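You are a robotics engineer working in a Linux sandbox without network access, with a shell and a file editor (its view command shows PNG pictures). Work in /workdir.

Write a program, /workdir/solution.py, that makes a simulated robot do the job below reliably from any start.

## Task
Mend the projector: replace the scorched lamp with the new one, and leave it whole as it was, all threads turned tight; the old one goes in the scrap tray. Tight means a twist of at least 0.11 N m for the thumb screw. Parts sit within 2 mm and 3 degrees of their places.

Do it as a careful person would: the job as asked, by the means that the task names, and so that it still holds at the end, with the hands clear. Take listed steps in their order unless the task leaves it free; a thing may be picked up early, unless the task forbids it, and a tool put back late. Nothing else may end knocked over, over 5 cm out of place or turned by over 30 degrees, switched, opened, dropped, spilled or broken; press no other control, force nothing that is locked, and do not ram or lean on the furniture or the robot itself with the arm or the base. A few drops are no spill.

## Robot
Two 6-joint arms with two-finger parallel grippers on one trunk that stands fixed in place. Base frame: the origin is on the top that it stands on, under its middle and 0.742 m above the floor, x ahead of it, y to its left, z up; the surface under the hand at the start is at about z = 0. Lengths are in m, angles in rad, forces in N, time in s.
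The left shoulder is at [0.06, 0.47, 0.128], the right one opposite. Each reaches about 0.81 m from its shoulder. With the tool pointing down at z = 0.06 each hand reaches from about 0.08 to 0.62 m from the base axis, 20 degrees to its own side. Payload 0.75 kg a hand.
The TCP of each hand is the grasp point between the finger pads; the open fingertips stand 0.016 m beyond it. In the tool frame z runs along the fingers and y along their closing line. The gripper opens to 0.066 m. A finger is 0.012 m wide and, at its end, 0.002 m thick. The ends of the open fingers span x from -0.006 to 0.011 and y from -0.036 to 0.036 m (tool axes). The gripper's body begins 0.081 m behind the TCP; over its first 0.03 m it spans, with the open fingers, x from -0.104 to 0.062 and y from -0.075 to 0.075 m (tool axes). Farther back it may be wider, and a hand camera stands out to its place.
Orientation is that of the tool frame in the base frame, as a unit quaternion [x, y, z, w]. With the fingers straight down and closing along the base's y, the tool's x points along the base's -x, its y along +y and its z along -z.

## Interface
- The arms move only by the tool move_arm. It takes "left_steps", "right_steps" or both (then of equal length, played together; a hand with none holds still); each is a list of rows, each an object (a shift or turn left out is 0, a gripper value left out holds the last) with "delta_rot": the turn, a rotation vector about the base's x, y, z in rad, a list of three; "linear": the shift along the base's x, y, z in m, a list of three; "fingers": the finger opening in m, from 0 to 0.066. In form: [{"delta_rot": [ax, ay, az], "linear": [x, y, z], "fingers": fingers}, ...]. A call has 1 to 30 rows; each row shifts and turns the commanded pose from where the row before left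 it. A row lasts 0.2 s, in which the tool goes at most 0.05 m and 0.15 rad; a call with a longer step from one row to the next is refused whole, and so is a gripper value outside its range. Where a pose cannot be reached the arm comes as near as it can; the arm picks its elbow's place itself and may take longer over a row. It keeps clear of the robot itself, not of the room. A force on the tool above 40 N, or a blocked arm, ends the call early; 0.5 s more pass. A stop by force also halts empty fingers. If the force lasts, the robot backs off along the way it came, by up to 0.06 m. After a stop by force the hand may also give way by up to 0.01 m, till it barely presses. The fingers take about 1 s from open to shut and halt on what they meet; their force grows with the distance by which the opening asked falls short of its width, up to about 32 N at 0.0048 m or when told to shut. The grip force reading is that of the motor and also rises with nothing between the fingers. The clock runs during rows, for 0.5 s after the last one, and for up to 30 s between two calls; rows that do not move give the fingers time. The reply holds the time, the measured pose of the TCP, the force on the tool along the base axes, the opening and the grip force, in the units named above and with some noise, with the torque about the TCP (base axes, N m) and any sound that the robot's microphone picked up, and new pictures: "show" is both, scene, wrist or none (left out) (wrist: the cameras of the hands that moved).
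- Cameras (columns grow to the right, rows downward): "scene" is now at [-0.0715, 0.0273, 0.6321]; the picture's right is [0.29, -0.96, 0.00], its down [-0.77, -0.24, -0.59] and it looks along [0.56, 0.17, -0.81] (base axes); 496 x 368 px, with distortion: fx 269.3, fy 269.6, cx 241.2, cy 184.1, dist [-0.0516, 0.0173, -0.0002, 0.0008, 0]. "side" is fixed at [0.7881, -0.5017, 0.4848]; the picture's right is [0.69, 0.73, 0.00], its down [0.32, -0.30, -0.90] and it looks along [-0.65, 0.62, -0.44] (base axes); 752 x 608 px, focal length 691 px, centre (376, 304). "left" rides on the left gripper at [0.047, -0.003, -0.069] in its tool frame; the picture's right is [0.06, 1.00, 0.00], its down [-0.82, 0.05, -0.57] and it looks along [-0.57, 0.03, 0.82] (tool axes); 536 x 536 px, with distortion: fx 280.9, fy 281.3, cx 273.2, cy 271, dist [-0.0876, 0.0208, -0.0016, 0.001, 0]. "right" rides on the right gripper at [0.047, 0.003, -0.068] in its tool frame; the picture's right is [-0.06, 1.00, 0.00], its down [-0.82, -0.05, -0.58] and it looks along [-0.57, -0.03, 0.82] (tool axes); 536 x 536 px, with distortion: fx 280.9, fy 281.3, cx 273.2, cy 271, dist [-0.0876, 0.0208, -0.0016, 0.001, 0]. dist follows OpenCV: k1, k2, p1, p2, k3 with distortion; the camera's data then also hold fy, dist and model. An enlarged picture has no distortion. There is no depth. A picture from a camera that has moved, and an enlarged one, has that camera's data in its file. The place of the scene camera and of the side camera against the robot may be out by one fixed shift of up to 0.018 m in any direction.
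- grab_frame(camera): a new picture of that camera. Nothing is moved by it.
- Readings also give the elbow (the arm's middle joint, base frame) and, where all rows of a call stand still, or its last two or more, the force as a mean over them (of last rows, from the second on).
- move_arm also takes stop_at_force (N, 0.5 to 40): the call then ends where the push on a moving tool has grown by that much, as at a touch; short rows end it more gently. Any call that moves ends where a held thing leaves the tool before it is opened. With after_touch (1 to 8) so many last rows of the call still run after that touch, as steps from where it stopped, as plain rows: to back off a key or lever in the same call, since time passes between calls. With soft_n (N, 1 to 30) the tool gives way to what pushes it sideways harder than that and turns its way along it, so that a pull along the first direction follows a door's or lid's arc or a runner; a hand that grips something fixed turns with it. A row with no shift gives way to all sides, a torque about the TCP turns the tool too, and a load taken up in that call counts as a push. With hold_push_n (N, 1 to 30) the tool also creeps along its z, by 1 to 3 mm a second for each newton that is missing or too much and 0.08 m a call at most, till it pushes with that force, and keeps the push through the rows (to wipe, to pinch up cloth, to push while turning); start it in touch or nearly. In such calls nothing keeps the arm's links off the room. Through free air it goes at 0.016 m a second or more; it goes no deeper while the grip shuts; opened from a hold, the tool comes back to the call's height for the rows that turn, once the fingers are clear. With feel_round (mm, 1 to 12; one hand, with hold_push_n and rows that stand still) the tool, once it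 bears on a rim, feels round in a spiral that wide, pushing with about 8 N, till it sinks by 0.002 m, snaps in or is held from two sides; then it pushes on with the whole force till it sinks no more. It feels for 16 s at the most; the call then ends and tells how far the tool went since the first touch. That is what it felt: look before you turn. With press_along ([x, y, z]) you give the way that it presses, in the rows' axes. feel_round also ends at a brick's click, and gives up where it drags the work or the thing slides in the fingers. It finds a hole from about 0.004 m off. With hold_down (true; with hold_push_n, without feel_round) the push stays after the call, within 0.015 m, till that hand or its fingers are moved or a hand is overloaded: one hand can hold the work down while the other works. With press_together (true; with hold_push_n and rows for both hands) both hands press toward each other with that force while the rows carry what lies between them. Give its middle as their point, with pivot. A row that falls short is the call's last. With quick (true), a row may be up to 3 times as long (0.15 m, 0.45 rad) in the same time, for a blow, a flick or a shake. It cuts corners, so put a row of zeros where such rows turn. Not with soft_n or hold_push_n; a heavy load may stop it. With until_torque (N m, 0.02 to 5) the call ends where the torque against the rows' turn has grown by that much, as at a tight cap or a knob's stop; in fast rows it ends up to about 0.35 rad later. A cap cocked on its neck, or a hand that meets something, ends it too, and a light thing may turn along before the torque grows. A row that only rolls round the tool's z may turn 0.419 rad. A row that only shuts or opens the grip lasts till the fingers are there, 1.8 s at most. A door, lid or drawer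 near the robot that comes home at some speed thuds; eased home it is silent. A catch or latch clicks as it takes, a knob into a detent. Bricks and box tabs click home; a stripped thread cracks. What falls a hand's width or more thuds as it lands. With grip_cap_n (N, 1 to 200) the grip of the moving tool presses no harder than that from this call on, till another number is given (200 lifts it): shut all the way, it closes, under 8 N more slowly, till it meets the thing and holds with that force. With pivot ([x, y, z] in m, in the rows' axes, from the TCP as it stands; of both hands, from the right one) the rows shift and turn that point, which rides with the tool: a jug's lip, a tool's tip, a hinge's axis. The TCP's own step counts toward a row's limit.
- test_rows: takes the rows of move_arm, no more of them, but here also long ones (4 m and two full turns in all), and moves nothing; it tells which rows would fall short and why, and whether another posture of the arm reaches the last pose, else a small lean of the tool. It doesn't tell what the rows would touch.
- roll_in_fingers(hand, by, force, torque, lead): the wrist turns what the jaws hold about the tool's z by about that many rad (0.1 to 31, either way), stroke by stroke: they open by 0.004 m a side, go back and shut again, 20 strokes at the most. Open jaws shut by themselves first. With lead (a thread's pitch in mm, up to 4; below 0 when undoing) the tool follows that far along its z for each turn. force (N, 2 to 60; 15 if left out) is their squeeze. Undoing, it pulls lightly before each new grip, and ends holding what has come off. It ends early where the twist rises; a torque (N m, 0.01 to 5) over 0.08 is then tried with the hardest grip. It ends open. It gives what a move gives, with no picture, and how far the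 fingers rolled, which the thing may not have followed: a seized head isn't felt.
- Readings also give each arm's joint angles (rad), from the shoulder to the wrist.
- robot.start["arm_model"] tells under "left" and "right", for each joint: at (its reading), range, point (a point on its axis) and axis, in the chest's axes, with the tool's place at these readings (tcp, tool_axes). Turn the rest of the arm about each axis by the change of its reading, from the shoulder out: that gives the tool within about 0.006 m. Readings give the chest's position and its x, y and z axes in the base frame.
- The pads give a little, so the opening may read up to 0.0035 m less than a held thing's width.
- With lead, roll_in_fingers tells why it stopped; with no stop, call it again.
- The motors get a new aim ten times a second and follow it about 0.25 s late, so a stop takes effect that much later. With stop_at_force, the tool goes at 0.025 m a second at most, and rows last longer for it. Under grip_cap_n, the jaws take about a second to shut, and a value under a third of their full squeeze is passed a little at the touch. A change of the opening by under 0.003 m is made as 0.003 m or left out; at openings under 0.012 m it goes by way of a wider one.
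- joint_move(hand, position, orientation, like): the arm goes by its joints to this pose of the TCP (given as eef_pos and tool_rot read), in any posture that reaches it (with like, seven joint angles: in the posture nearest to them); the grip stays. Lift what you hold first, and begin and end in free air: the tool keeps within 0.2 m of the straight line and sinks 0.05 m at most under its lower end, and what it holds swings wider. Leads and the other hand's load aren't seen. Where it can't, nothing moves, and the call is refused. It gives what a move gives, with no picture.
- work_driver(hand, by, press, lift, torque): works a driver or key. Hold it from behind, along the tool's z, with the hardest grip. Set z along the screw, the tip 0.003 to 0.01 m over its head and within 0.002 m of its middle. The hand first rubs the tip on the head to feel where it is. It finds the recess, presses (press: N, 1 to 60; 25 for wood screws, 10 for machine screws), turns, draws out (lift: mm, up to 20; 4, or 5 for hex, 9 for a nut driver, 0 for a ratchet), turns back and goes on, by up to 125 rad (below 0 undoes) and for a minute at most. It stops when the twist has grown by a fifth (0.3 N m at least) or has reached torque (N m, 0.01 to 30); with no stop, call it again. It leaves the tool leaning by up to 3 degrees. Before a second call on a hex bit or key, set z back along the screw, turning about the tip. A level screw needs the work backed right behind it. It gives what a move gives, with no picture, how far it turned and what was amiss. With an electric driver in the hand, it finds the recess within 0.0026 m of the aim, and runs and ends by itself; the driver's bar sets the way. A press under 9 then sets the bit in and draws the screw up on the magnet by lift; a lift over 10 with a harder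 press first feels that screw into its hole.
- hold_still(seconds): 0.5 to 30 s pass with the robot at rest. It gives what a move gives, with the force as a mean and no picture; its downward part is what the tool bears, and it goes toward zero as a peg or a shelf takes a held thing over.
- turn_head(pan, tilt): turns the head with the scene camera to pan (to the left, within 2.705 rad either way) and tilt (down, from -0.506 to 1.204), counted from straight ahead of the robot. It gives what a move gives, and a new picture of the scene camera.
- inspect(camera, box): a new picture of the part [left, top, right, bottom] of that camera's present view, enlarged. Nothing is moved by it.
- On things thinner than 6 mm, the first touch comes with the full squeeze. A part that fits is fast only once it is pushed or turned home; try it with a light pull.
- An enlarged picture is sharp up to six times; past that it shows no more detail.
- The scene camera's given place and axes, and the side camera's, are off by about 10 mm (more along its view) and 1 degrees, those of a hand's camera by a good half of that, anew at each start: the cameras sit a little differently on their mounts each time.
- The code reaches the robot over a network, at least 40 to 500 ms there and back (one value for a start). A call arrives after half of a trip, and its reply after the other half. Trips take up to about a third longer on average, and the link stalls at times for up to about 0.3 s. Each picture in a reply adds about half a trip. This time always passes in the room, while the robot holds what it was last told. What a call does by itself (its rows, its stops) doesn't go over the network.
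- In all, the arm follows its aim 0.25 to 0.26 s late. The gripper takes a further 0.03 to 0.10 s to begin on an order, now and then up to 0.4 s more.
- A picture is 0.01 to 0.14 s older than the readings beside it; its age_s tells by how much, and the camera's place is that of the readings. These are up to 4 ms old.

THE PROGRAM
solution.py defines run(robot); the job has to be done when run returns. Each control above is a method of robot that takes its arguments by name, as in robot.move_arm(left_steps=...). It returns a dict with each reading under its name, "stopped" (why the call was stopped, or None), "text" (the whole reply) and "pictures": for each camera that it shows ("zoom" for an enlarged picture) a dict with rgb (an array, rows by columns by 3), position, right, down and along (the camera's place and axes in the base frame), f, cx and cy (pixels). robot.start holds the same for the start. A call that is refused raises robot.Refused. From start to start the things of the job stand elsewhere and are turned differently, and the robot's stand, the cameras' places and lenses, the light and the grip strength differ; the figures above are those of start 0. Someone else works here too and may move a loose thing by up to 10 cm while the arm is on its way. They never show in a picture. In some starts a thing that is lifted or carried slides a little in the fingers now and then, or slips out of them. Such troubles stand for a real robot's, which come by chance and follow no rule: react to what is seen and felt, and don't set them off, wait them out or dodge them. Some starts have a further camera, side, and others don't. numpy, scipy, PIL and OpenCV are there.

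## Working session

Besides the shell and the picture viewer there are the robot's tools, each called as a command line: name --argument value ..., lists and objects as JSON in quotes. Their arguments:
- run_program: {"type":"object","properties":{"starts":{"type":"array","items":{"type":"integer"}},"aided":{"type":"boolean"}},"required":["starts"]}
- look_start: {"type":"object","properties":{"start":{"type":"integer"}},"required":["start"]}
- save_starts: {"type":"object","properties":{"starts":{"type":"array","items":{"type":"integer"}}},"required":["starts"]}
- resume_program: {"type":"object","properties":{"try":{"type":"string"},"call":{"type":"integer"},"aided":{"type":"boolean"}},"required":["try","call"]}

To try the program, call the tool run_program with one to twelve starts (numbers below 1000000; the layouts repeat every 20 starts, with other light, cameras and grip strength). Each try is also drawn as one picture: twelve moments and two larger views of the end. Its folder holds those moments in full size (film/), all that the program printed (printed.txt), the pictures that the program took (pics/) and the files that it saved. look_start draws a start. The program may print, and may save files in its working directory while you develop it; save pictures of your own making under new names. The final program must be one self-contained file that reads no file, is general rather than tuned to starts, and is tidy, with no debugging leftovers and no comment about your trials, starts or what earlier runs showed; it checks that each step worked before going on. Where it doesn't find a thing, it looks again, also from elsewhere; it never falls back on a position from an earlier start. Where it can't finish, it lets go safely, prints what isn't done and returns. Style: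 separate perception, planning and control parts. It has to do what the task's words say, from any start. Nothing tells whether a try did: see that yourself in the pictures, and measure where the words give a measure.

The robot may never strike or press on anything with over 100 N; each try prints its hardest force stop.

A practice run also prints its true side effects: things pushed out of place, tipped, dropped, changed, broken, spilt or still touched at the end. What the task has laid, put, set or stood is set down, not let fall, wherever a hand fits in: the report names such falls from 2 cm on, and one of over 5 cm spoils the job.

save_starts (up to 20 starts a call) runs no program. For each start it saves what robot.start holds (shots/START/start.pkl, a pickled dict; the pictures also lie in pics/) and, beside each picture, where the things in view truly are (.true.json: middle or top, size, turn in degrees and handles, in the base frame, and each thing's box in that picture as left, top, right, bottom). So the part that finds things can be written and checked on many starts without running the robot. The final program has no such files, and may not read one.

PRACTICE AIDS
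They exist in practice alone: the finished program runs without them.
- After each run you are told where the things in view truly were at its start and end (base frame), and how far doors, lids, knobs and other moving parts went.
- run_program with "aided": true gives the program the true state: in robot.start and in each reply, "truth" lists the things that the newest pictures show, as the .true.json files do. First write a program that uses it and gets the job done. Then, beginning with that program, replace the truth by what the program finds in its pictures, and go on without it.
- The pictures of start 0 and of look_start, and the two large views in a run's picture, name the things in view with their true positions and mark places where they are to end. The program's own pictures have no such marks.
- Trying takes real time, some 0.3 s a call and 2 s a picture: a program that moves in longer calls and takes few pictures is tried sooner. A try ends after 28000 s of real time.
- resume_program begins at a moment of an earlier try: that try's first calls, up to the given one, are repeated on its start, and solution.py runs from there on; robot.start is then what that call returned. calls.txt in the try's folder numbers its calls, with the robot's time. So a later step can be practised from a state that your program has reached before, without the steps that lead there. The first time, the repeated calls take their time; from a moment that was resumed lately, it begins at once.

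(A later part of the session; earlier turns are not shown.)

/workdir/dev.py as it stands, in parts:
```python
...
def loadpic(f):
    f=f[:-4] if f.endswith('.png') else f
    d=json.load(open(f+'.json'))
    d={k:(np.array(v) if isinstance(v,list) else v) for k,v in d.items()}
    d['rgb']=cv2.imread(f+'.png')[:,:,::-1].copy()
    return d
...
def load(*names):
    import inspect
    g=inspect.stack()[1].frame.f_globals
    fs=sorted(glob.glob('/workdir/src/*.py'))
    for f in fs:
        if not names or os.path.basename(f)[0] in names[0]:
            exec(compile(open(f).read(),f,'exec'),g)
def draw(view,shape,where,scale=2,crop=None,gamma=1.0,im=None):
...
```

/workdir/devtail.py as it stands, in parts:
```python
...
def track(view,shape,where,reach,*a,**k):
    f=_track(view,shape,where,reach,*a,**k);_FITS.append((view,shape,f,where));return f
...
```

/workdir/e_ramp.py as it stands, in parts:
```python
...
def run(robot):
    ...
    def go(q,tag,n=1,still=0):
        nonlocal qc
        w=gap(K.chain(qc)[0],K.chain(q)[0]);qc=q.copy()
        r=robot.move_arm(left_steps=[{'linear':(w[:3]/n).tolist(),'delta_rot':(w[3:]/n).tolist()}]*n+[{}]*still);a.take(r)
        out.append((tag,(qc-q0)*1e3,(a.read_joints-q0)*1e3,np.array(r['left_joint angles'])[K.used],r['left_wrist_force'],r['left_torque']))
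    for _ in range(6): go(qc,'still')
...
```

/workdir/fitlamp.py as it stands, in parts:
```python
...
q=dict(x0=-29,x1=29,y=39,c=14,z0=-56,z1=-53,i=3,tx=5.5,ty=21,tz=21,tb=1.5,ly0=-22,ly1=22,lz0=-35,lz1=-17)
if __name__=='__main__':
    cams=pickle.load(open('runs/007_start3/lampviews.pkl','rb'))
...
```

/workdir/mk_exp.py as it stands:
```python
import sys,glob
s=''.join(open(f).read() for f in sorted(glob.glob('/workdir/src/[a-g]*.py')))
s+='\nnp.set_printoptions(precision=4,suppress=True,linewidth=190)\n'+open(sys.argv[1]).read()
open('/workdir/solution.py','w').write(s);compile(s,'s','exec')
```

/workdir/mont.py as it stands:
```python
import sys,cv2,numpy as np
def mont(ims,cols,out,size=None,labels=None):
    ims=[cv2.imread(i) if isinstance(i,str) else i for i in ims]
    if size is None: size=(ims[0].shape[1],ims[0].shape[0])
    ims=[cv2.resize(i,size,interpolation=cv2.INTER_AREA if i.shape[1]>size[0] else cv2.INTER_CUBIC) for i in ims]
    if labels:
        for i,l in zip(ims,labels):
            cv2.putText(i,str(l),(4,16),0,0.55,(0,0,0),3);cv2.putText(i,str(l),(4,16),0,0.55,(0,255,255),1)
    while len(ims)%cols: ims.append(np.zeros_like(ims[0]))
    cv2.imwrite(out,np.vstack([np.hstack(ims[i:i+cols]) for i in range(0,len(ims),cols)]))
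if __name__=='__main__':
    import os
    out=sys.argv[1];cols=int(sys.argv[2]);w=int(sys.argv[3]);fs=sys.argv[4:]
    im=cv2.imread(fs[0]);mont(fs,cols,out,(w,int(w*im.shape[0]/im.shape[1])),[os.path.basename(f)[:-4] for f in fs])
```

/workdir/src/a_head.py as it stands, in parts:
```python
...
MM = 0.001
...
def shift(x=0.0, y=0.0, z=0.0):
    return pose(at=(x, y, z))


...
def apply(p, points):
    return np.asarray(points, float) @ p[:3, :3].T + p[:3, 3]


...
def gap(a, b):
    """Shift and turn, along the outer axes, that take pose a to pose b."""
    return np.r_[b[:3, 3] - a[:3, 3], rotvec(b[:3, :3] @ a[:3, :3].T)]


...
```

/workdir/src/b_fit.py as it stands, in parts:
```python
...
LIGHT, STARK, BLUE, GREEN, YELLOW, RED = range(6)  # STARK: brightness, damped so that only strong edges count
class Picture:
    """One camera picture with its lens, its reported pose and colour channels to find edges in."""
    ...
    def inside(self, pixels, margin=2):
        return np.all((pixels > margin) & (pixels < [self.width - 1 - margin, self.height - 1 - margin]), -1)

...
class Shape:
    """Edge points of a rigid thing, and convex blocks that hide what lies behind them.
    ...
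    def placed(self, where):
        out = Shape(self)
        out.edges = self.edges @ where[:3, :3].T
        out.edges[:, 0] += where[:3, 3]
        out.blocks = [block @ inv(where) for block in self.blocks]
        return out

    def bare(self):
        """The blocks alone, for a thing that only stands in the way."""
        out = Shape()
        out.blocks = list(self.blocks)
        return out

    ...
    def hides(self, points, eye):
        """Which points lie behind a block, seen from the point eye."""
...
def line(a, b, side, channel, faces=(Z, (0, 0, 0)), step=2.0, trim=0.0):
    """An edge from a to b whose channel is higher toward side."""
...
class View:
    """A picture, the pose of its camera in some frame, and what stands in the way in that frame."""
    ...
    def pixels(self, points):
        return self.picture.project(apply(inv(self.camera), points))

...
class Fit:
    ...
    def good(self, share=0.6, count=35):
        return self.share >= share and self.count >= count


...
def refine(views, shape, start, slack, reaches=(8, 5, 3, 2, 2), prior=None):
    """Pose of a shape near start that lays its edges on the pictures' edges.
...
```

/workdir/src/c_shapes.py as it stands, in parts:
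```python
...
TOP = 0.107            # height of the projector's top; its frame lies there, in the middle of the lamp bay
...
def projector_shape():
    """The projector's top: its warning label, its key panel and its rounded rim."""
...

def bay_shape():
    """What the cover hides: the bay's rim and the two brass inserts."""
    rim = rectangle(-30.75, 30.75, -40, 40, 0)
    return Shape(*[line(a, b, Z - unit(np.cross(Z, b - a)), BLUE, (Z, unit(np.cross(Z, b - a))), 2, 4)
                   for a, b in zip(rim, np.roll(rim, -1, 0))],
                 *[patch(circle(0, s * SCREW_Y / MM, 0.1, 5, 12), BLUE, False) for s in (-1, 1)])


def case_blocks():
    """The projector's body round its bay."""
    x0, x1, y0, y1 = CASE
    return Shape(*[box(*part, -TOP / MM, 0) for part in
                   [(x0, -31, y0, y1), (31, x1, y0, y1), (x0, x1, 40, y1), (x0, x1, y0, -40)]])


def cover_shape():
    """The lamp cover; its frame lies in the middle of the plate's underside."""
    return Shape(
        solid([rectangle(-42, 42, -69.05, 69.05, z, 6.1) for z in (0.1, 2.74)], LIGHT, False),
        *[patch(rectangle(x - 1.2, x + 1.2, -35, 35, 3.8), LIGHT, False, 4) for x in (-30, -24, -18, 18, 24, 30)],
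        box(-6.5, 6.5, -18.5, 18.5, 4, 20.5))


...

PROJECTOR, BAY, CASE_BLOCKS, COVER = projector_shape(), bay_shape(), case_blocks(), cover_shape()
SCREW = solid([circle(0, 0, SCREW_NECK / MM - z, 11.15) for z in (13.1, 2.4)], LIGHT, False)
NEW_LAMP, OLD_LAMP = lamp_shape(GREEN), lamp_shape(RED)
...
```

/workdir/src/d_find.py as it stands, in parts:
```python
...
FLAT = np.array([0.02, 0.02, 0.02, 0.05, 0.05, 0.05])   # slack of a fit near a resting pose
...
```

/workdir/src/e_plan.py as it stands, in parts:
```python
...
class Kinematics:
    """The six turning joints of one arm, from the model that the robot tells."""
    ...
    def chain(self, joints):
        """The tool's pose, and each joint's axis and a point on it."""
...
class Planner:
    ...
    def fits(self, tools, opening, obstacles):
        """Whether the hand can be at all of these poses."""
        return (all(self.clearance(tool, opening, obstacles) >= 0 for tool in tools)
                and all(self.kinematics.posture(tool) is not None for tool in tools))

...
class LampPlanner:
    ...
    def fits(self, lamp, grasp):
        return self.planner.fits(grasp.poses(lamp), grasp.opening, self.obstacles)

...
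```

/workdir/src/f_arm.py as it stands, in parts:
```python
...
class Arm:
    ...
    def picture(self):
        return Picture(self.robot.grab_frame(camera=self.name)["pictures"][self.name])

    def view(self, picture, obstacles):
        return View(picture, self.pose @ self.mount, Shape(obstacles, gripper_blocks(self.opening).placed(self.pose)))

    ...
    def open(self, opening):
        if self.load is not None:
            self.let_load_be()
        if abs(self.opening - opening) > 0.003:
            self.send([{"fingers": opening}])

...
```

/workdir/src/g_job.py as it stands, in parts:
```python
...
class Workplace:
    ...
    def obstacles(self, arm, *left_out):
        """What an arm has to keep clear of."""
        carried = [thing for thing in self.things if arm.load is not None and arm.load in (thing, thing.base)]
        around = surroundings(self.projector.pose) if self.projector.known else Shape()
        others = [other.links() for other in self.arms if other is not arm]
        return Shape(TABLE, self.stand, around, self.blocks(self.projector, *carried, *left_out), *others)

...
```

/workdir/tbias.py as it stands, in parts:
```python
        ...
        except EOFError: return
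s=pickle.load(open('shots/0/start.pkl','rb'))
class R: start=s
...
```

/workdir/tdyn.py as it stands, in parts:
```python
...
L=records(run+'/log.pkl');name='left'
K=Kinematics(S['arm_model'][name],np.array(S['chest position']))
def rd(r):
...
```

View /workdir/v/dyn.png

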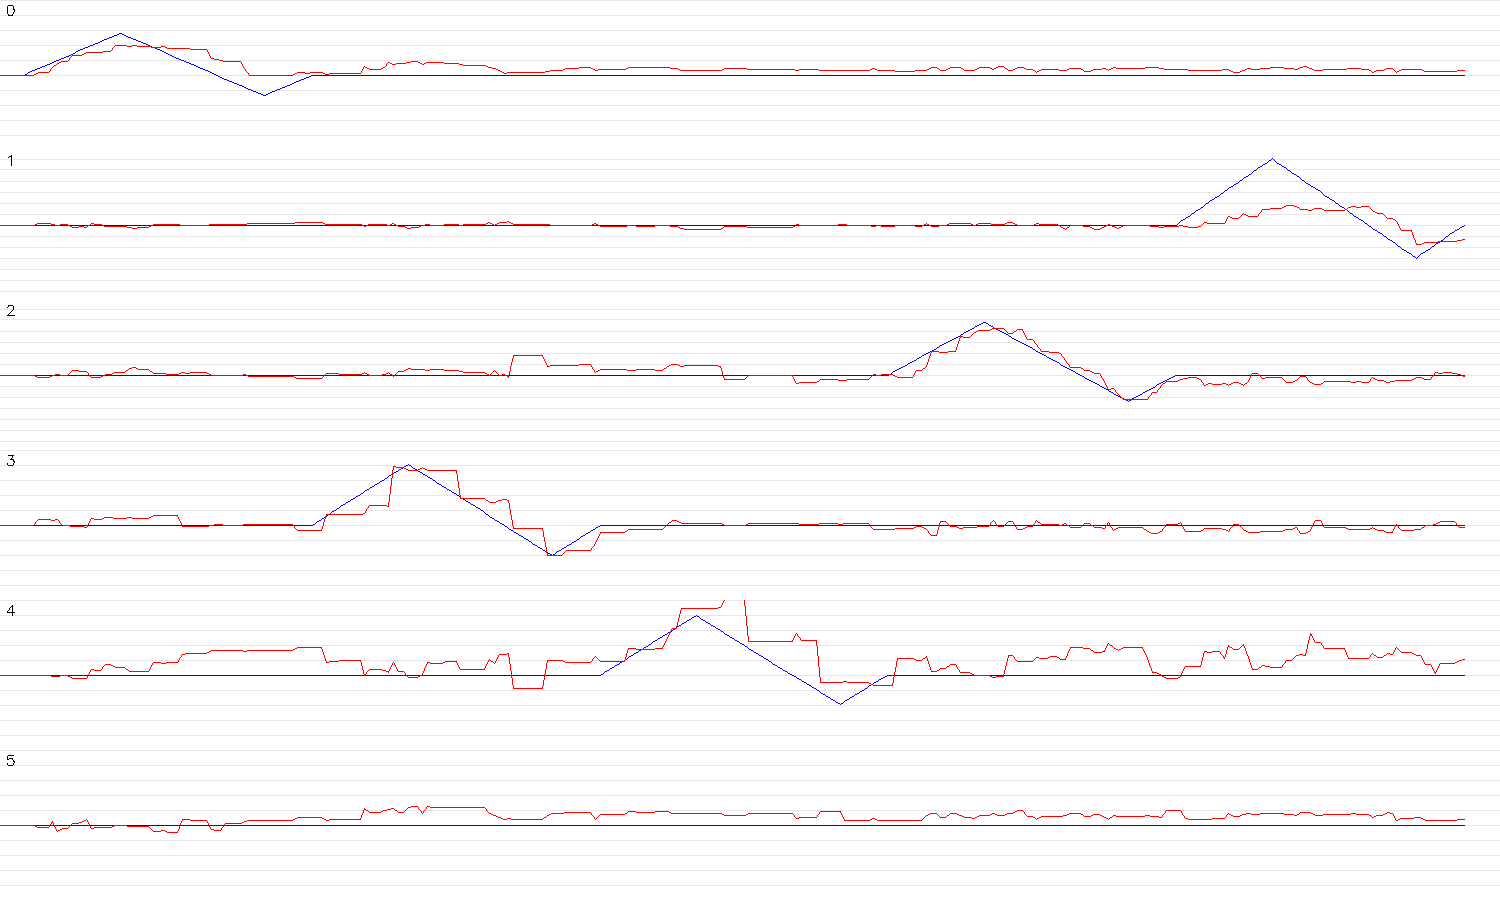

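```bash
cd /workdir && python3 - <<'E'
import pickle,numpy as np,cv2,glob
from dev import *
load('abcdef')
np.set_printoptions(precision=1,suppress=True,linewidth=190)
S=pickle.load(open('shots/0/start.pkl','rb'));K=Kinematics(S['arm_model']['left'],np.array(S['chest position']))
print(S['left_tool_rot'],S['left_eef_pos'],S['left_joint angles'])
o=pickle.load(open(sorted(glob.glob('runs/*/ramp.pkl'))[-1],'rb'))
c=np.array([x[1] for x in o]);q=np.array([x[2] for x in o]);raw=np.array([x[3] for x in o]);q0=raw[0];raw=(raw-raw[0])*1e3
ims=[]
T0=K.chain(q0)[0]
pc=np.array([gap(T0,K.chain(q0+x/1e3)[0]) for x in c])*1e3;pq=np.array([gap(T0,K.chain(q0+x/1e3)[0]) for x in q])*1e3
for j in range(9):
    im=np.full((120,1500,3),255,'u1');s=2 if j<6 else 8
    for k in range(-30,31,5 if j<6 else 1): cv2.line(im,(0,int(60-k*s)),(1500,int(60-k*s)),(230,230,230))
    for v,col in(((c,(255,0,0)),(raw,(0,0,255))) if j<6 else ((pc,(255,0,0)),(pq,(0,0,255)))):
        cv2.polylines(im,[np.c_[np.arange(len(o))*4.8,60-v[:,j%6]*s].astype('i4')],False,col)
    cv2.putText(im,str(j),(5,15),0,.5,(0,0,0));ims.append(im)
cv2.imwrite('v/dyn.png',np.vstack(ims))
for k in range(66,126,2): print(k,c[k,3],raw[k],pc[k],pq[k])
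E
```

```text
[0.002, 1.0, 0.004, -0.005] [0.3804, 0.3097, 0.2623] [0.464, 0.01, 0.0, 1.445, -0.002, 1.7, 0.461]
66 1.0000000000000009 [ 2.  0.  1. -2.  5.  3.] [-0.2 -0.1  0.  -0.5  0.9 -0. ] [-0.7  1.3 -0.3  8.6  2.9  1.2]
68 3.0000000000000027 [2. 0. 0. 2. 4. 3.] [-0.5 -0.3  0.  -1.4  2.6 -0.1] [-1.1  0.5 -0.4  2.9  5.8  0.9]
70 5.000000000000004 [2. 0. 1. 2. 2. 3.] [-0.9 -0.5  0.1 -2.4  4.4 -0.1] [-1.2  0.4 -0.4  2.9  5.8  0.9]
72 7.000000000000006 [2. 0. 1. 2. 2. 3.] [-1.2 -0.7  0.1 -3.4  6.1 -0.1] [-1.2  0.4 -0.3  2.9  5.8  0.9]
74 9.000000000000007 [2. 0. 1. 2. 2. 3.] [-1.6 -0.9  0.2 -4.3  7.9 -0.2] [-1.2  0.4 -0.3  2.9  5.8  0.9]
76 11.00000000000001 [2. 0. 1. 5. 0. 5.] [-1.9 -1.   0.2 -5.3  9.6 -0.2] [-2.  -0.7  0.  -1.4  4.5  2.5]
78 13.00000000000001 [2. 0. 1. 5. 0. 5.] [-2.3 -1.2  0.2 -6.2 11.4 -0.2] [-2.  -0.7  0.  -1.4  7.3  2.2]
80 15.000000000000014 [3. 0. 1. 5. 0. 5.] [-2.6 -1.4  0.3 -7.2 13.2 -0.3] [-2.3 -0.8  0.  -1.4  7.3  2.2]
82 17.000000000000014 [ 5.  0.  1. 19.  0.  5.] [-2.9 -1.6  0.3 -8.2 14.9 -0.3] [-5.2 -2.1  0.1 -5.6 20.   1.1]
84 19.000000000000018 [ 5.  0.  1. 19.  0.  5.] [-3.3 -1.8  0.3 -9.1 16.7 -0.4] [-5.2 -2.1  0.1 -7.2 18.4 -0.1]
86 19.000000000000018 [ 5.  0.  1. 19.  0.  5.] [-3.3 -1.8  0.3 -9.1 16.7 -0.4] [-5.2 -2.3  0.2 -8.5 17.1  1.4]
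88 17.000000000000014 [ 3.  0.  1. 19. -2.  5.] [-2.9 -1.6  0.3 -8.2 14.9 -0.3] [-5.  -2.1 -0.3 -7.2 18.4 -0.1]
90 15.000000000000014 [ 3.  0.  1. 17.  2.  5.] [-2.6 -1.4  0.3 -7.2 13.2 -0.3] [-5.5 -1.4 -0.6 -2.8 20.   1.1]
92 13.00000000000001 [ 3.  0.  1. 17.  2.  5.] [-2.3 -1.2  0.2 -6.2 11.4 -0.2] [-5.5 -1.4 -0.6 -2.8 20.   1.1]
94 11.00000000000001 [ 3.  0.  1. 17.  4.  5.] [-1.9 -1.   0.2 -5.3  9.6 -0.2] [-5.4 -1.4 -0.5 -2.8 20.   1.1]
96 9.000000000000007 [3. 0. 1. 9. 0. 5.] [-1.6 -0.9  0.2 -4.3  7.9 -0.2] [-3.3 -1.  -0.3 -1.4 10.1  2. ]
98 7.000000000000006 [3. 0. 1. 9. 0. 5.] [-1.2 -0.7  0.1 -3.4  6.1 -0.1] [-3.2 -1.  -0.3 -1.4 10.1  2. ]
100 5.000000000000004 [3. 0. 1. 9. 0. 5.] [-0.9 -0.5  0.1 -2.4  4.4 -0.1] [-3.2 -1.  -0.3 -1.4 10.1  2. ]
102 3.0000000000000027 [3. 0. 1. 7. 2. 3.] [-0.5 -0.3  0.  -1.4  2.6 -0.1] [-2.8 -0.5 -0.4  1.5 10.   0.6]
104 1.0000000000000009 [2. 0. 1. 7. 4. 3.] [-0.2 -0.1  0.  -0.5  0.9 -0. ] [-2.6  0.  -0.6  2.9 11.4  0.4]
106 -1.0000000000000009 [2. 0. 1. 7. 4. 1.] [ 0.2  0.1 -0.   0.5 -0.9  0. ] [-2.3  0.  -0.5  2.9 11.4  0.4]
108 -3.0000000000000027 [ 2.  0.  8. -2. -5.  1.] [ 0.5  0.3 -0.   1.4 -2.6  0.1] [-0.6  0.6 -2.8  4.3  1.5  1.3]
110 -5.000000000000004 [ 2.  0.  8. -2. -5.  1.] [ 0.9  0.5 -0.1  2.4 -4.4  0.1] [-0.6  0.6 -2.8  4.3  1.5  1.3]
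112 -7.000000000000006 [ 2.  0.  8. -2. -5.  1.] [ 1.2  0.7 -0.1  3.4 -6.1  0.1] [-0.6  0.6 -2.8  4.3  1.5  1.3]
114 -9.000000000000007 [  2.   0.   5. -10.   2.   3.] [ 1.6  0.9 -0.1  4.3 -7.9  0.2] [ 0.4  2.2 -1.7 12.8 -4.1  1.8]
116 -9.000000000000007 [  2.   0.   5. -12.   4.   3.] [ 1.6  0.9 -0.1  4.3 -7.9  0.2] [ 0.2  2.2 -1.6 12.8 -4.1  1.8]
118 -7.000000000000006 [ 2.  0.  5. -7.  4.  3.] [ 1.2  0.7 -0.1  3.4 -6.1  0.1] [-0.3  1.8 -1.6 11.4 -2.7  1.6]
120 -5.000000000000004 [ 2.  0.  5. -7.  4.  3.] [ 0.9  0.5 -0.1  2.4 -4.4  0.1] [-0.3  1.8 -1.6 11.4 -2.7  1.6]
122 -3.0000000000000027 [ 2.  0.  5. -7.  4.  3.] [ 0.5  0.3 -0.   1.4 -2.6  0.1] [-0.4  1.8 -1.6 11.4 -2.7  1.6]
124 -1.0000000000000009 [ 2.  0.  3. -7.  4.  3.] [ 0.2  0.1 -0.   0.5 -0.9  0. ] [-0.2  1.5 -0.9  9.9 -1.4  0.1]
```

View /workdir/v/dyn.png

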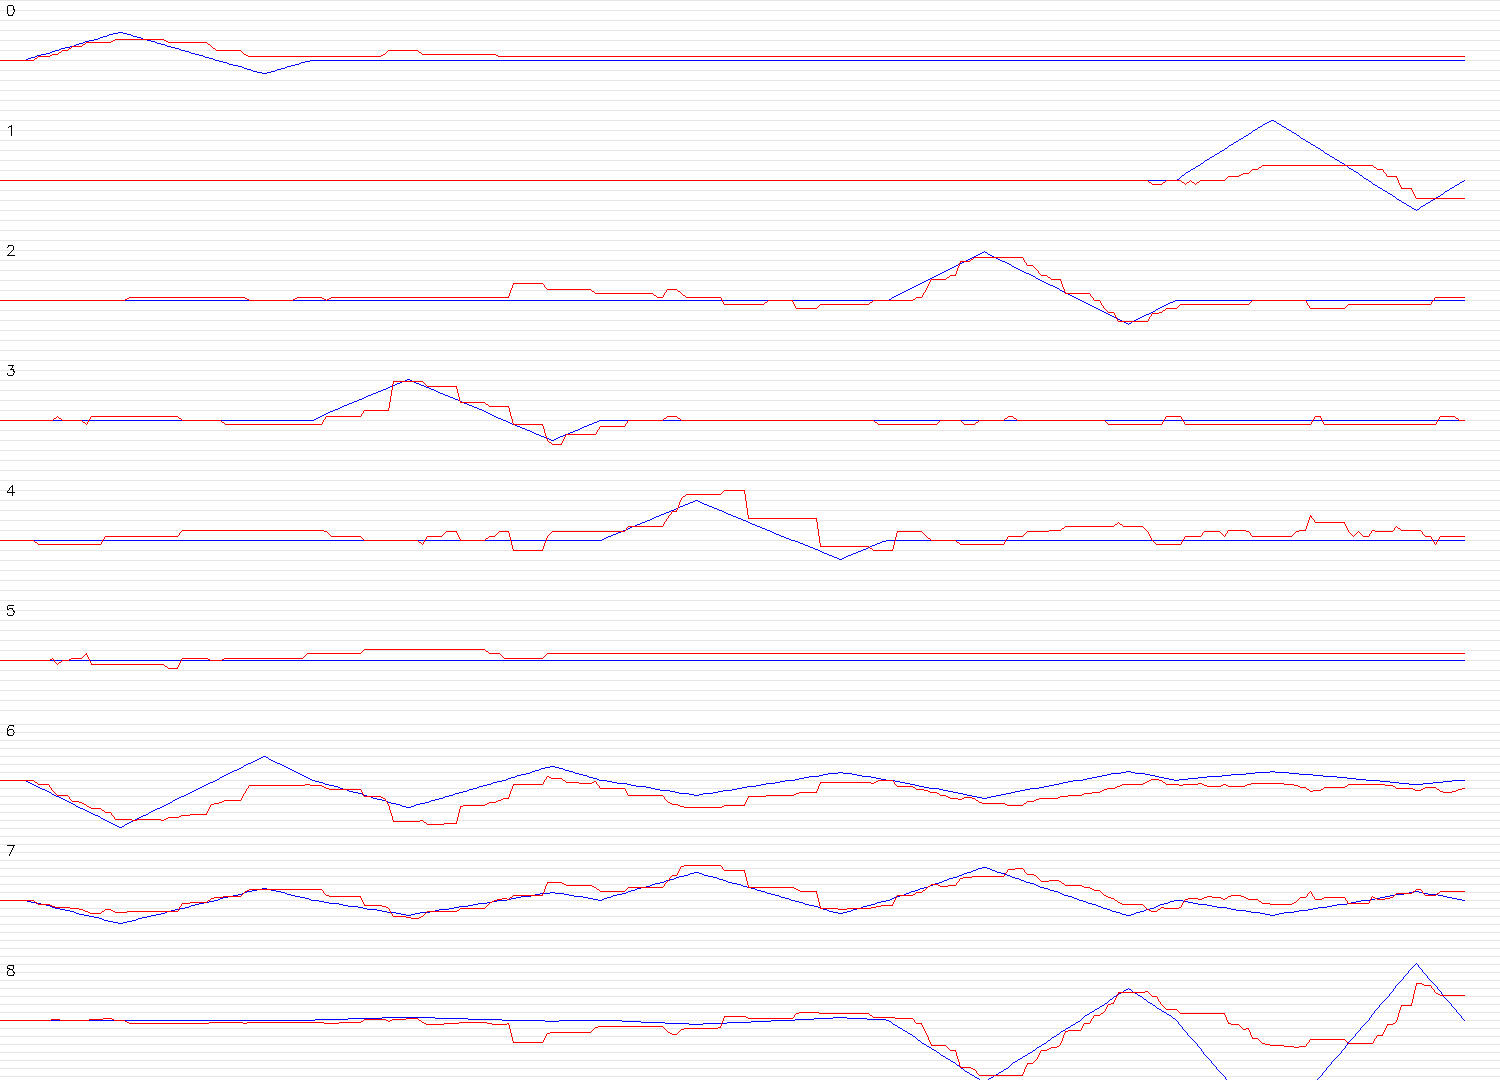

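```bash
cd /workdir
cat > tlabel.py <<'E'
from dev import *
load('abcdef')
def records(f):
    out=[]
    with open(f,'rb') as h:
        while 1:
            try: out.append(pickle.load(h))
            except EOFError: return out
def rect(view,P,x0,x1,y0,y1,res):
    ys,xs=np.meshgrid(np.arange(y1,y0,-res),np.arange(x1,x0,-res))
    px=view.pixels(apply(P,np.stack([xs,ys,0*xs],-1)*MM)).astype('f4')
    return cv2.remap(view.picture.rgb[:,:,::-1],px[...,0],px[...,1],cv2.INTER_CUBIC).clip(0,255).astype('u1')
if __name__=='__main__':
  ims=[]
  for s in range(20):
    best=None
    for cam in('left','right','side','scene'):
        f=f'shots/{s}/pics/000_{cam}.png'
        if not os.path.exists(f): continue
        p=Picture(loadpic(f));v=View(p,p.reported)
        T=json.load(open(f'shots/{s}/pics/000_scene.true.json'))
        T=T if isinstance(T,list) else T['things']
        c=[t for t in T if 'cover' in t['name']][0]['middle']
        fit=track(v,PROJECTOR,shift(c[0],c[1],TOP),.04)
        if not fit.good(.5): continue
        px=v.pixels(apply(fit.pose,[(.07,.05,0),(.07,-.05,0)]))
        if not p.inside(px).all(): continue
        sc=np.linalg.norm(px[0]-px[1])*fit.share
        if best is None or sc>best[0]: best=sc,rect(v,fit.pose,50,90,-60,60,.33)
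    im=best[1] if best else np.zeros_like(ims[0]);cv2.putText(im,str(s),(2,12),0,.4,(0,0,255));ims.append(im)
  cv2.imwrite('v/m.png',np.vstack([np.hstack(ims[i:i+4]) for i in range(0,20,4)]))
E
python3 tlabel.py
```

```text
Traceback (most recent call last):
  File "/workdir/tlabel.py", line 23, in <module>
    c=[t for t in T if 'cover' in t['name']][0]['middle']
      ~~~~~~~~~~~~~~~~~~~~~~~~~~~~~~~~~~~~~~~~~^^^^^^^^^^
KeyError: 'middle'
```

View /workdir/v/m.png

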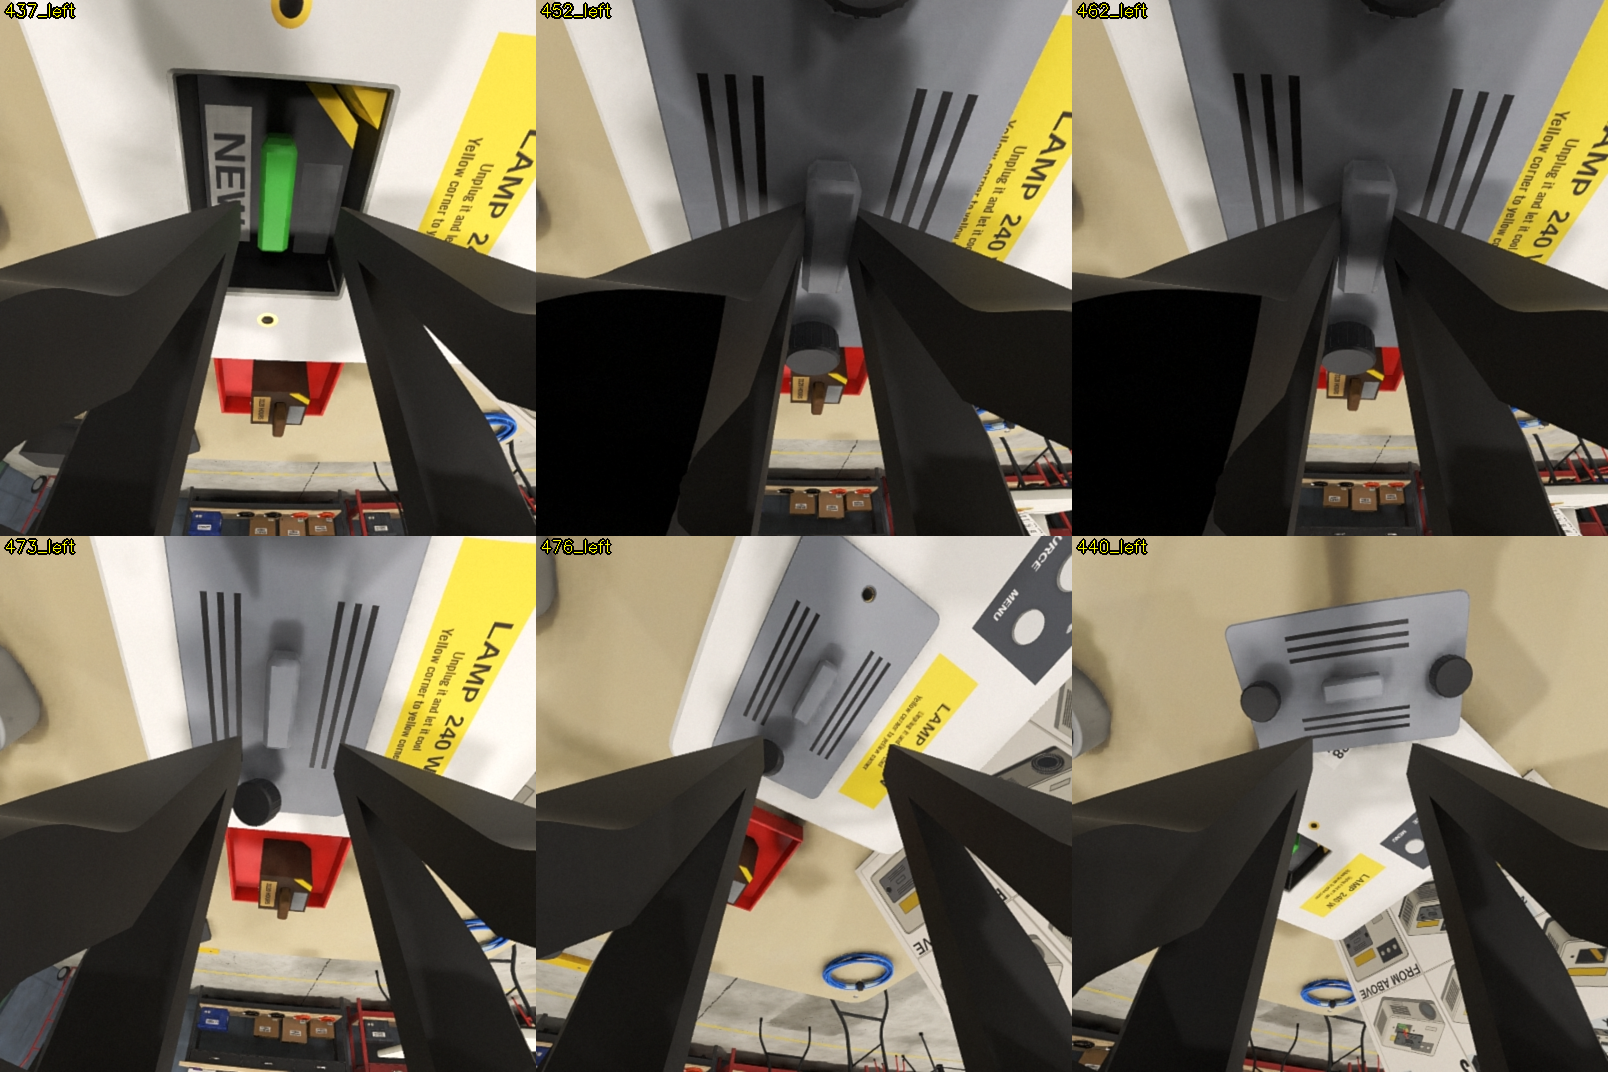

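```bash
cd /workdir; head -c 700 shots/0/pics/000_scene.true.json
```

```text
{"time_s": 0.0, "things": [{"name": "lamp cover", "centre": [0.271, 0.048, 0.115], "size": [0.138, 0.084, 0.023], "yaw": -90.0, "tilt": 0, "foot_top_z": [0.104, 0.127], "box": [241, 171, 307, 214]}, {"name": "new lamp", "centre": [0.224, 0.399, 0.03], "size": [0.078, 0.06, 0.077], "yaw": 139.0, "tilt": 90, "foot_top_z": [0.0, 0.06], "box": [118, 175, 160, 213]}, {"name": "thumb screw", "centre": [0.271, 0.104, 0.113], "size": [0.021, 0.021, 0.031], "yaw": -90.0, "tilt": 0, "foot_top_z": [0.097, 0.128], "box": [246, 177, 256, 188]}, {"name": "thumb screw", "centre": [0.271, -0.008, 0.113], "size": [0.021, 0.021, 0.031], "yaw": -90.0, "tilt": 0, "foot_top_z": [0.097, 0.128], "box": [294, 189, 
```

```bash
cd /workdir && sed -i "s/\['middle'\]/['centre']/" tlabel.py && python3 tlabel.py && echo ok
```

```text
ok
```

View /workdir/v/m.png

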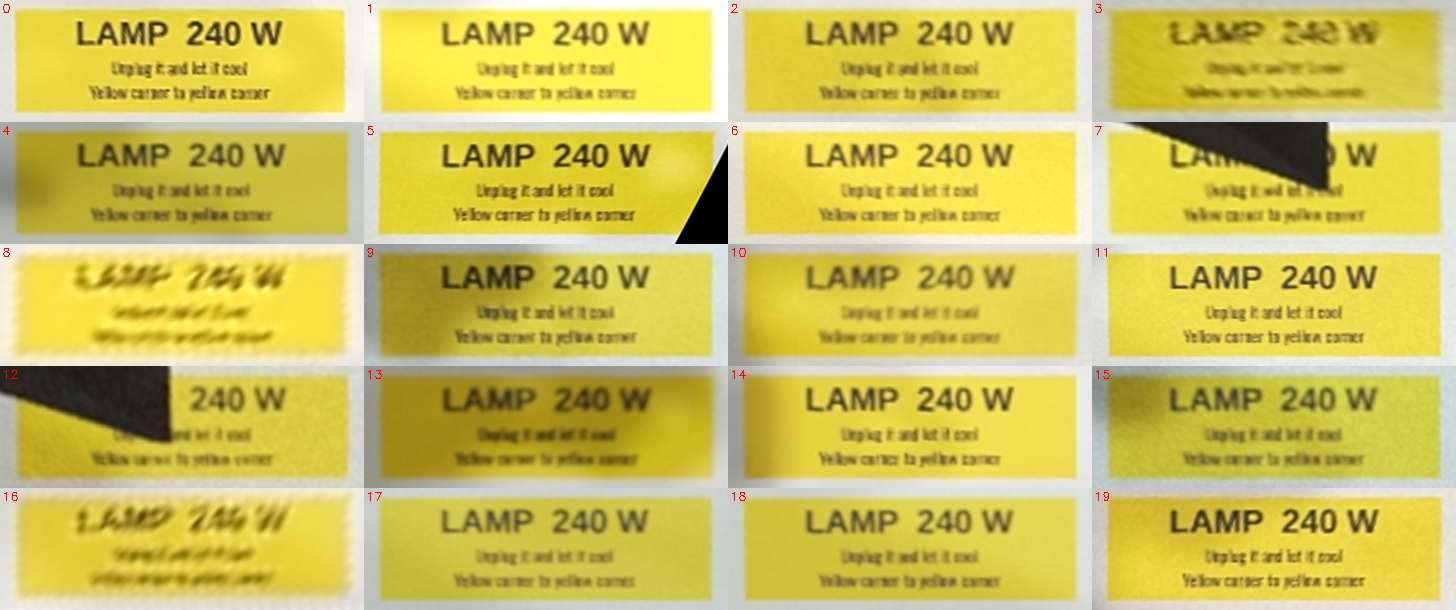

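```bash
cd /workdir && cat > trec.py <<'E'
from dev import *
load('abcdef')
def records(f):
    out=[]
    with open(f,'rb') as h:
        while 1:
            try: out.append(pickle.load(h))
            except EOFError: return out
def shots(run):
    """call number -> picture file of grab_frame calls"""
    out={};used={'left':0,'right':0}
    files={c:sorted(glob.glob(f'{run}/pics/*_{c}.png')) for c in used}
    for c in used:
        n=[r[0] for r in records(run+'/log.pkl') if r[1]=='grab_frame' and r[2]['camera']==c]
        out.update(zip(n,files[c][-len(n):]))
    return out
def views(run,name):
    S=shots(run)
    for n,arm,nm,cam,exp,fit,share,count,ap,op,bl in records(run+'/fits.pkl'):
        if nm==name:
            o=Shape();o.blocks=bl
            yield n,View(Picture(loadpic(S[n])),cam,o),exp,fit,share,count
E
cat > tlabel2.py <<'E'
from trec import *
from tlabel import rect
acc=0;W=0
for n,v,exp,fit,share,count in views('runs/021_start0','projector'):
    if share<.85 or count<100 or n in(403,410,413): continue
    res=.08;x0,x1,y0,y1=72,90,-42,42
    ys,xs=np.meshgrid(np.arange(y1,y0,-res),np.arange(x1,x0,-res));P=apply(fit,np.stack([xs,ys,0*xs],-1)*MM)
    px=v.pixels(P);ok=v.picture.inside(px)&~v.obstacles.hides(P.reshape(-1,3),v.camera[:3,3]).reshape(xs.shape)
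    sc=np.linalg.norm(px[100,0]-px[100,-1])/84
    if sc<1.9 or ok.mean()<.2: continue
    im=rect(v,fit,x0,x1,y0,y1,res).astype(float);print(n,round(sc,2),round(ok.mean(),2))
    acc=acc+im*ok[...,None];W=W+ok[...,None]
im=(acc/np.maximum(W,1)).astype('u1');cv2.imwrite('v/label.png',im)
g=im[...,1].astype(float)
def cross(p,a0):
    t=(p.max()+p.min())/2;i=np.flatnonzero((p[1:]>t)!=(p[:-1]>t));return (a0-(i+(t-p[i])/(p[i+1]-p[i]))*res).round(2)
for x in(81.5,79,77,75.8): print(x,cross(g[int((x1-x)/res)-2:int((x1-x)/res)+3].mean(0),y1))
for y in(33.3,31,17.5,6.5,4.5,-5,-12): print('y',y,cross(g[:,int((y1-y)/res)-2:int((y1-y)/res)+3].mean(1)[45:],x1-45*res))
im=cv2.resize(im,None,fx=1.5,fy=1.5)
for y in range(-40,41,5): u=int((y1-y)/res*1.5);cv2.line(im,(u,0),(u,30),(255,0,0));cv2.putText(im,str(y),(u+2,25),0,.45,(255,0,0))
cv2.imwrite('v/m.png',im)
E
python3 tlabel2.py
```

```text
193 7.27 0.46
200 4.53 0.57
207 10.05 0.51
229 8.99 0.52
239 8.77 0.54
249 11.99 0.48
260 8.66 0.52
268 8.04 0.53
277 9.41 0.51
284 2.31 0.79
286 2.42 0.75
366 2.09 0.98
372 2.24 1.0
377 2.47 0.92
389 2.84 0.41
423 2.52 0.83
429 21.81 0.24
438 21.95 0.25
447 22.01 0.24
456 22.24 0.24
81.5 [ 33.92  32.32  25.44  22.68  19.21  16.83  14.04  11.68  10.01   8.46   5.89   4.17  -3.05  -4.73  -6.12  -7.8  -11.06 -13.62 -15.5  -17.12 -18.41 -19.96 -24.17 -25.79
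 -27.88 -30.25 -32.3  -33.93]
79 [ 33.92  32.32  26.34  24.98  23.17  21.79  19.22  17.96  17.15  16.01  14.82  13.75  12.91  11.67  10.03   4.42  -5.16  -7.18  -9.42 -10.67 -12.13 -13.62 -15.12 -16.69
 -18.87 -20.35 -24.86 -26.32 -27.24 -28.58 -29.51 -30.9  -31.75 -33.22]
77 [ 33.93  32.33  27.1   25.57  22.53  21.05  19.23  17.96  16.49  14.4   12.91  11.67  10.03   8.64  -3.17  -4.93  -8.71 -14.54 -15.37 -16.83 -18.59 -20.12 -25.34 -28.07
 -29.99 -32.72]
75.8 [ 33.94  28.35  27.54  26.    22.08  20.61  19.23  17.97  16.07  14.77  12.91  11.69  10.02   8.65  -2.72  -8.06 -12.12 -13.62 -15.99 -19.44 -25.68 -27.86 -30.2  -32.39]
y 33.3 [82.75 75.36]
y 31 [76.42 75.35]
y 17.5 [82.77 79.66]
y 6.5 [82.85 81.71 79.18 78.08]
y 4.5 [82.1  78.83]
y -5 [82.89 81.67 78.86 77.1  76.47 75.29]
y -12 [82.69 80.72 78.06 76.72]
```

View /workdir/v/m.png

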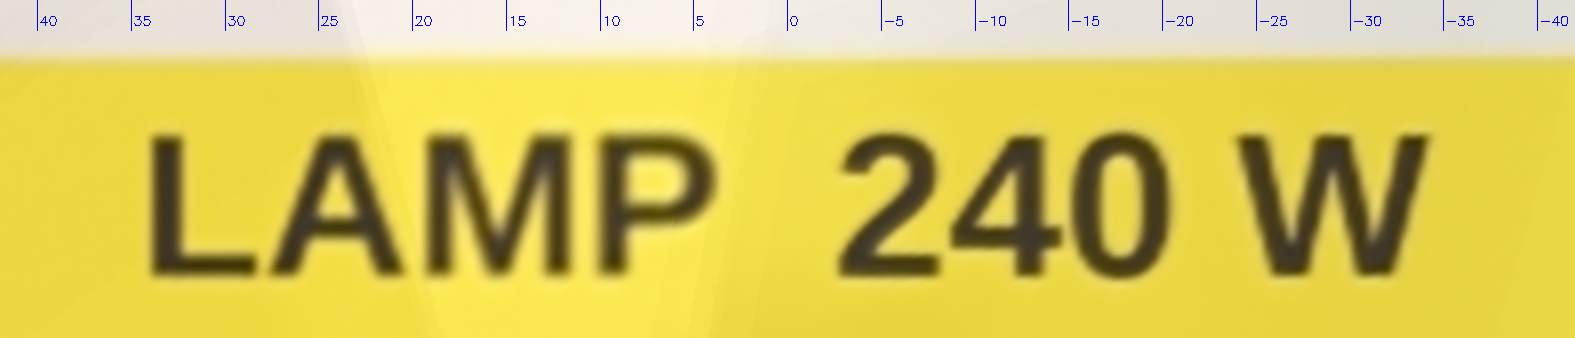

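```bash
cd /workdir && cp -r src old/src_ctx4 && python3 - <<'E'
import re
def sub(f,a,b):
    s=open(f).read();assert s.count(a)==1,(f,a,s.count(a));open(f,'w').write(s.replace(a,b))
sub('src/c_shapes.py','''def bay_shape():''','''def lettering_shape():
    """Straight edges of the warning label's big letters; each runs with the yellow to its left."""
    edges = [(75.6, 33.93, 82.5, 33.93), (82.5, 32.32, 77, 32.32), (75.35, 28.6, 75.35, 33.7), (81.5, 22.68, 75.8, 20.61),
             (75.6, 19.22, 82.5, 19.22), (82.5, 11.68, 75.6, 11.68), (82.8, 9.8, 82.8, 6), (77.8, 8.65, 75.6, 8.65),
             (75.3, -7.9, 75.3, -3), (80.5, -20.33, 77.5, -20.33), (75.8, -25.68, 81.5, -24.17), (81.5, -33.93, 75.8, -32.39)]
    return Shape(*[line((x0, y0, 0), (x1, y1, 0), (y0 - y1, x1 - x0, 0), LIGHT, step=1.5) for x0, y0, x1, y1 in edges])


def bay_shape():''')
sub('src/c_shapes.py','''PROJECTOR, BAY, CASE_BLOCKS, COVER = projector_shape(), bay_shape(), case_blocks(), cover_shape()
''','''PROJECTOR, CASE_BLOCKS, COVER = projector_shape(), case_blocks(), cover_shape()
PROJECTOR_CLOSE_UP = Shape(PROJECTOR, lettering_shape(), bay_shape())
''')
sub('src/b_fit.py','''    def bare(self):
        """The blocks alone, for a thing that only stands in the way."""
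        out = Shape()
        out.blocks = list(self.blocks)
''','''    def bare(self, margin=0.0):
        """The blocks alone, grown by a margin, for a thing that only stands in the way."""
        out = Shape()
        out.blocks = [block - [0, 0, 0, margin] for block in self.blocks]
''')
E
cat > tcov.py <<'E'
from trec import *
old=Shape(PROJECTOR,bay_shape())
def f6(g): return f'{(g[:3]*1e3).round(1)}{np.degrees(g[3:]).round(1)}'
cov={n:fit for n,v,exp,fit,share,count in views('runs/021_start0','cover')}
ims=[]
for n,v,exp,fit,share,count in views('runs/021_start0','projector'):
    if share<.5: continue
    if n in(403,410,413): v.obstacles=Shape(v.obstacles,COVER.bare(.002).placed(cov[n]))
    a=refine([v],old,exp,FLAT);b=refine([v],PROJECTOR_CLOSE_UP,exp,FLAT)
    if n>270 or n<120: print(n,f'{a.share:.2f}/{a.count:.0f} {b.share:.2f}/{b.count:.0f}',f6(gap(exp,b.pose)),'diff',f6(gap(a.pose,b.pose)),'sd',f6(b.spread))
    if n in(403,410,413,379): ims.append(draw(v,PROJECTOR_CLOSE_UP,b.pose,1.5))
cv2.imwrite('v/m.png',np.vstack([np.hstack(ims[:2]),np.hstack(ims[2:])]))
E
python3 tcov.py
```

```text
5 0.19/62 0.17/62 [ 4.8 -3.8  0.6][-1.2  3.6  3.3] diff [0. 0. 0.][0. 0. 0.] sd [0.2 0.4 0.3][0.3 0.4 0.2]
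103 0.94/234 0.95/257 [2.5 0.4 2.6][-0.1 -0.2 -0.1] diff [-0.  0. -0.][-0. -0. -0.] sd [0.1 0.2 0.2][0.1 0.2 0.1]
106 0.95/140 0.95/140 [-0.6  1.6 -0.9][-0.4 -0.7 -0. ] diff [0. 0. 0.][0. 0. 0.] sd [0.1 0.1 0.2][0.1 0.1 0.1]
110 1.00/117 1.00/117 [-0.2  0.1  0. ][-0.1  0.1 -0.2] diff [0. 0. 0.][0. 0. 0.] sd [0.1 0.1 0.2][0.1 0.2 0.1]
117 0.98/81 0.98/81 [0.2 0.1 0. ][-0.   0.1  0.1] diff [0. 0. 0.][0. 0. 0.] sd [0.2 0.2 0.4][0.2 0.2 0.1]
277 1.00/108 1.00/121 [ 0.1  0.5 -0.4][-0.1  0.  -0.1] diff [-0. -0. -0.][-0. -0.  0.] sd [0.1 0.2 0.1][0.2 0.1 0.1]
281 0.85/208 0.89/241 [-2.6  5.1 -1.9][-0.1 -1.2 -0.6] diff [-0.1 -0.3  0.2][0.2 0.  0.1] sd [0.1 0.2 0.3][0.2 0.2 0.1]
284 0.96/112 0.97/143 [-1.1  0.5  2.6][0.4 1.6 0.2] diff [ 0. -0.  0.][0. 0. 0.] sd [0.1 0.2 0.1][0.2 0.1 0.1]
286 0.99/103 0.99/134 [ 0.1 -0.1 -0.4][ 0.1 -0.2  0. ] diff [ 0. -0.  0.][ 0. -0.  0.] sd [0.1 0.2 0.1][0.2 0.1 0.1]
288 1.00/79 1.00/102 [-0.   0.2  0.3][-0.1 -0.1  0. ] diff [ 0. -0.  0.][ 0. -0.  0.] sd [0.1 0.2 0.1][0.1 0.1 0.2]
312 0.91/428 0.91/450 [ 6.5 -7.4 -0. ][-0.9  0.2  0.1] diff [-0.  0.  0.][-0. -0. -0.] sd [0.1 0.1 0.2][0.1 0.1 0.1]
315 0.85/174 0.86/203 [-0.7 -0.8 -2.4][ 0.1 -1.4  0.1] diff [-0.  0. -0.][-0. -0.  0.] sd [0.1 0.1 0.1][0.1 0.1 0.1]
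317 0.76/133 0.79/158 [-0.2  0.1  0.6][-0.1 -0.  -0. ] diff [-0.  0. -0.][-0. -0.  0.] sd [0.1 0.1 0.1][0.1 0.1 0.1]
319 0.73/112 0.71/124 [-0.3 -0.9  0.5][ 0.   0.3 -0.1] diff [-0.1  0.  -0. ][-0.  -0.1  0. ] sd [0.1 0.1 0.1][0.1 0.1 0.1]
358 0.64/92 0.55/100 [-1.5 -1.1  1.9][0.2 1.1 0.2] diff [ 0.1 -0.4 -0. ][0. 0. 0.] sd [0.2 0.3 0.2][0.3 0.2 0.2]
366 0.98/117 0.95/150 [ 0.6 -1.5  0.2][ 0.1  0.2 -0.1] diff [-0.1  0.  -0. ][-0.  -0.2 -0. ] sd [0.1 0.1 0.2][0.2 0.2 0.1]
372 0.91/130 0.93/143 [-0.4  0.3 -0.2][-0.1 -0.4 -0.1] diff [-0.2  0.1 -0. ][-0.1 -0.2 -0.1] sd [0.1 0.2 0.1][0.2 0.2 0.1]
377 0.93/116 0.95/156 [-0.1 -0.  -0.2][ 0.  -0.5  0.1] diff [ 0. -0. -0.][0. 0. 0.] sd [0.1 0.2 0.1][0.2 0.1 0.1]
379 0.99/74 0.97/93 [-0.3  0.  -0.3][ 0.1 -0.1 -0. ] diff [-0.1 -1.  -0.1][ 0.3 -0.1  0.1] sd [0.2 0.3 0.1][0.2 0.2 0.2]
381 1.00/61 1.00/61 [-0.1 -0.9 -0.1][ 0.3 -0.  -0. ] diff [0. 0. 0.][0. 0. 0.] sd [0.2 0.  0.1][0.1 0.2 0.1]
389 0.87/103 0.89/124 [-0.2  0.   0.1][-0.1 -0.2 -0. ] diff [ 0. -0.  0.][-0.  0.  0.] sd [0.1 0.  0.1][0.1 0.1 0.1]
391 0.97/274 0.97/311 [ 4.5  1.1 -0.3][-0.3  0.6 -0.1] diff [-0.1  0.   0.1][-0. -0. -0.] sd [0.2 0.2 0.4][0.1 0.2 0.1]
403 0.57/21 1.00/60 [-4.7 -1.2  0.3][ 0.  -0.3  0.1] diff [-2.8 -1.2  2.2][ 0.1 -0.4  0.1] sd [0.6 0.4 0.2][0.3 0.6 0.2]
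410 1.00/36 1.00/56 [-0.1  0.1  0.2][ 0.  -0.2  0. ] diff [-0.2  0.1 -0.1][-0.  -0.2  0. ] sd [0.7 0.4 0.2][0.3 0.6 0.2]
413 1.00/33 1.00/51 [-0.5  0.  -0.2][-0.  -0.   0.1] diff [-0.  0. -0.][ 0. -0.  0.] sd [0.7 0.5 0.2][0.4 0.6 0.3]
423 0.98/107 0.99/142 [-3.5  0.3 -2.1][ 0.6 -3.3  0.1] diff [ 0. -0.  0.][-0.  0.  0.] sd [0.1 0.2 0.1][0.2 0.1 0.1]
426 0.94/247 0.95/273 [ 0.6 -0.4  1.3][-0.1  0.4 -0.1] diff [-0. -0. -0.][ 0. -0. -0.] sd [0.1 0.2 0.2][0.1 0.2 0.1]
429 0.99/154 0.98/167 [-0.3  1.1 -0.6][-0.9 -0.8 -0.4] diff [-0.  0. -0.][-0.  0. -0.] sd [0.1 0.1 0.1][0.1 0.1 0.1]
435 0.95/229 0.95/251 [ 0.6 -1.4  0.7][0.7 0.7 0.4] diff [-0.  0. -0.][-0. -0. -0.] sd [0.1 0.2 0.2][0.1 0.2 0.1]
438 0.98/152 0.98/167 [-0.4  1.7 -0.6][-0.7 -0.6 -0.3] diff [-0.  0.  0.][-0.  0. -0.] sd [0.1 0.1 0.1][0.1 0.1 0.1]
444 0.97/233 0.96/254 [ 0.5 -1.2  0.8][0.9 0.6 0.3] diff [-0. -0. -0.][ 0. -0.  0.] sd [0.1 0.2 0.2][0.1 0.2 0.1]
447 0.99/158 0.99/173 [-0.5  1.3 -0.5][-0.8 -0.7 -0.4] diff [ 0.  0. -0.][0. 0. 0.] sd [0.1 0.1 0.1][0.1 0.1 0.1]
453 0.97/234 0.96/255 [ 0.3 -1.   0.5][0.8 0.8 0.5] diff [ 0.  0. -0.][-0. -0. -0.] sd [0.1 0.2 0.2][0.1 0.2 0.1]
456 0.97/145 0.97/161 [-0.3  1.3 -0.5][-0.8 -0.9 -0.4] diff [ 0.  0. -0.][0. 0. 0.] sd [0.1 0.1 0.1][0.1 0.1 0.1]
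```

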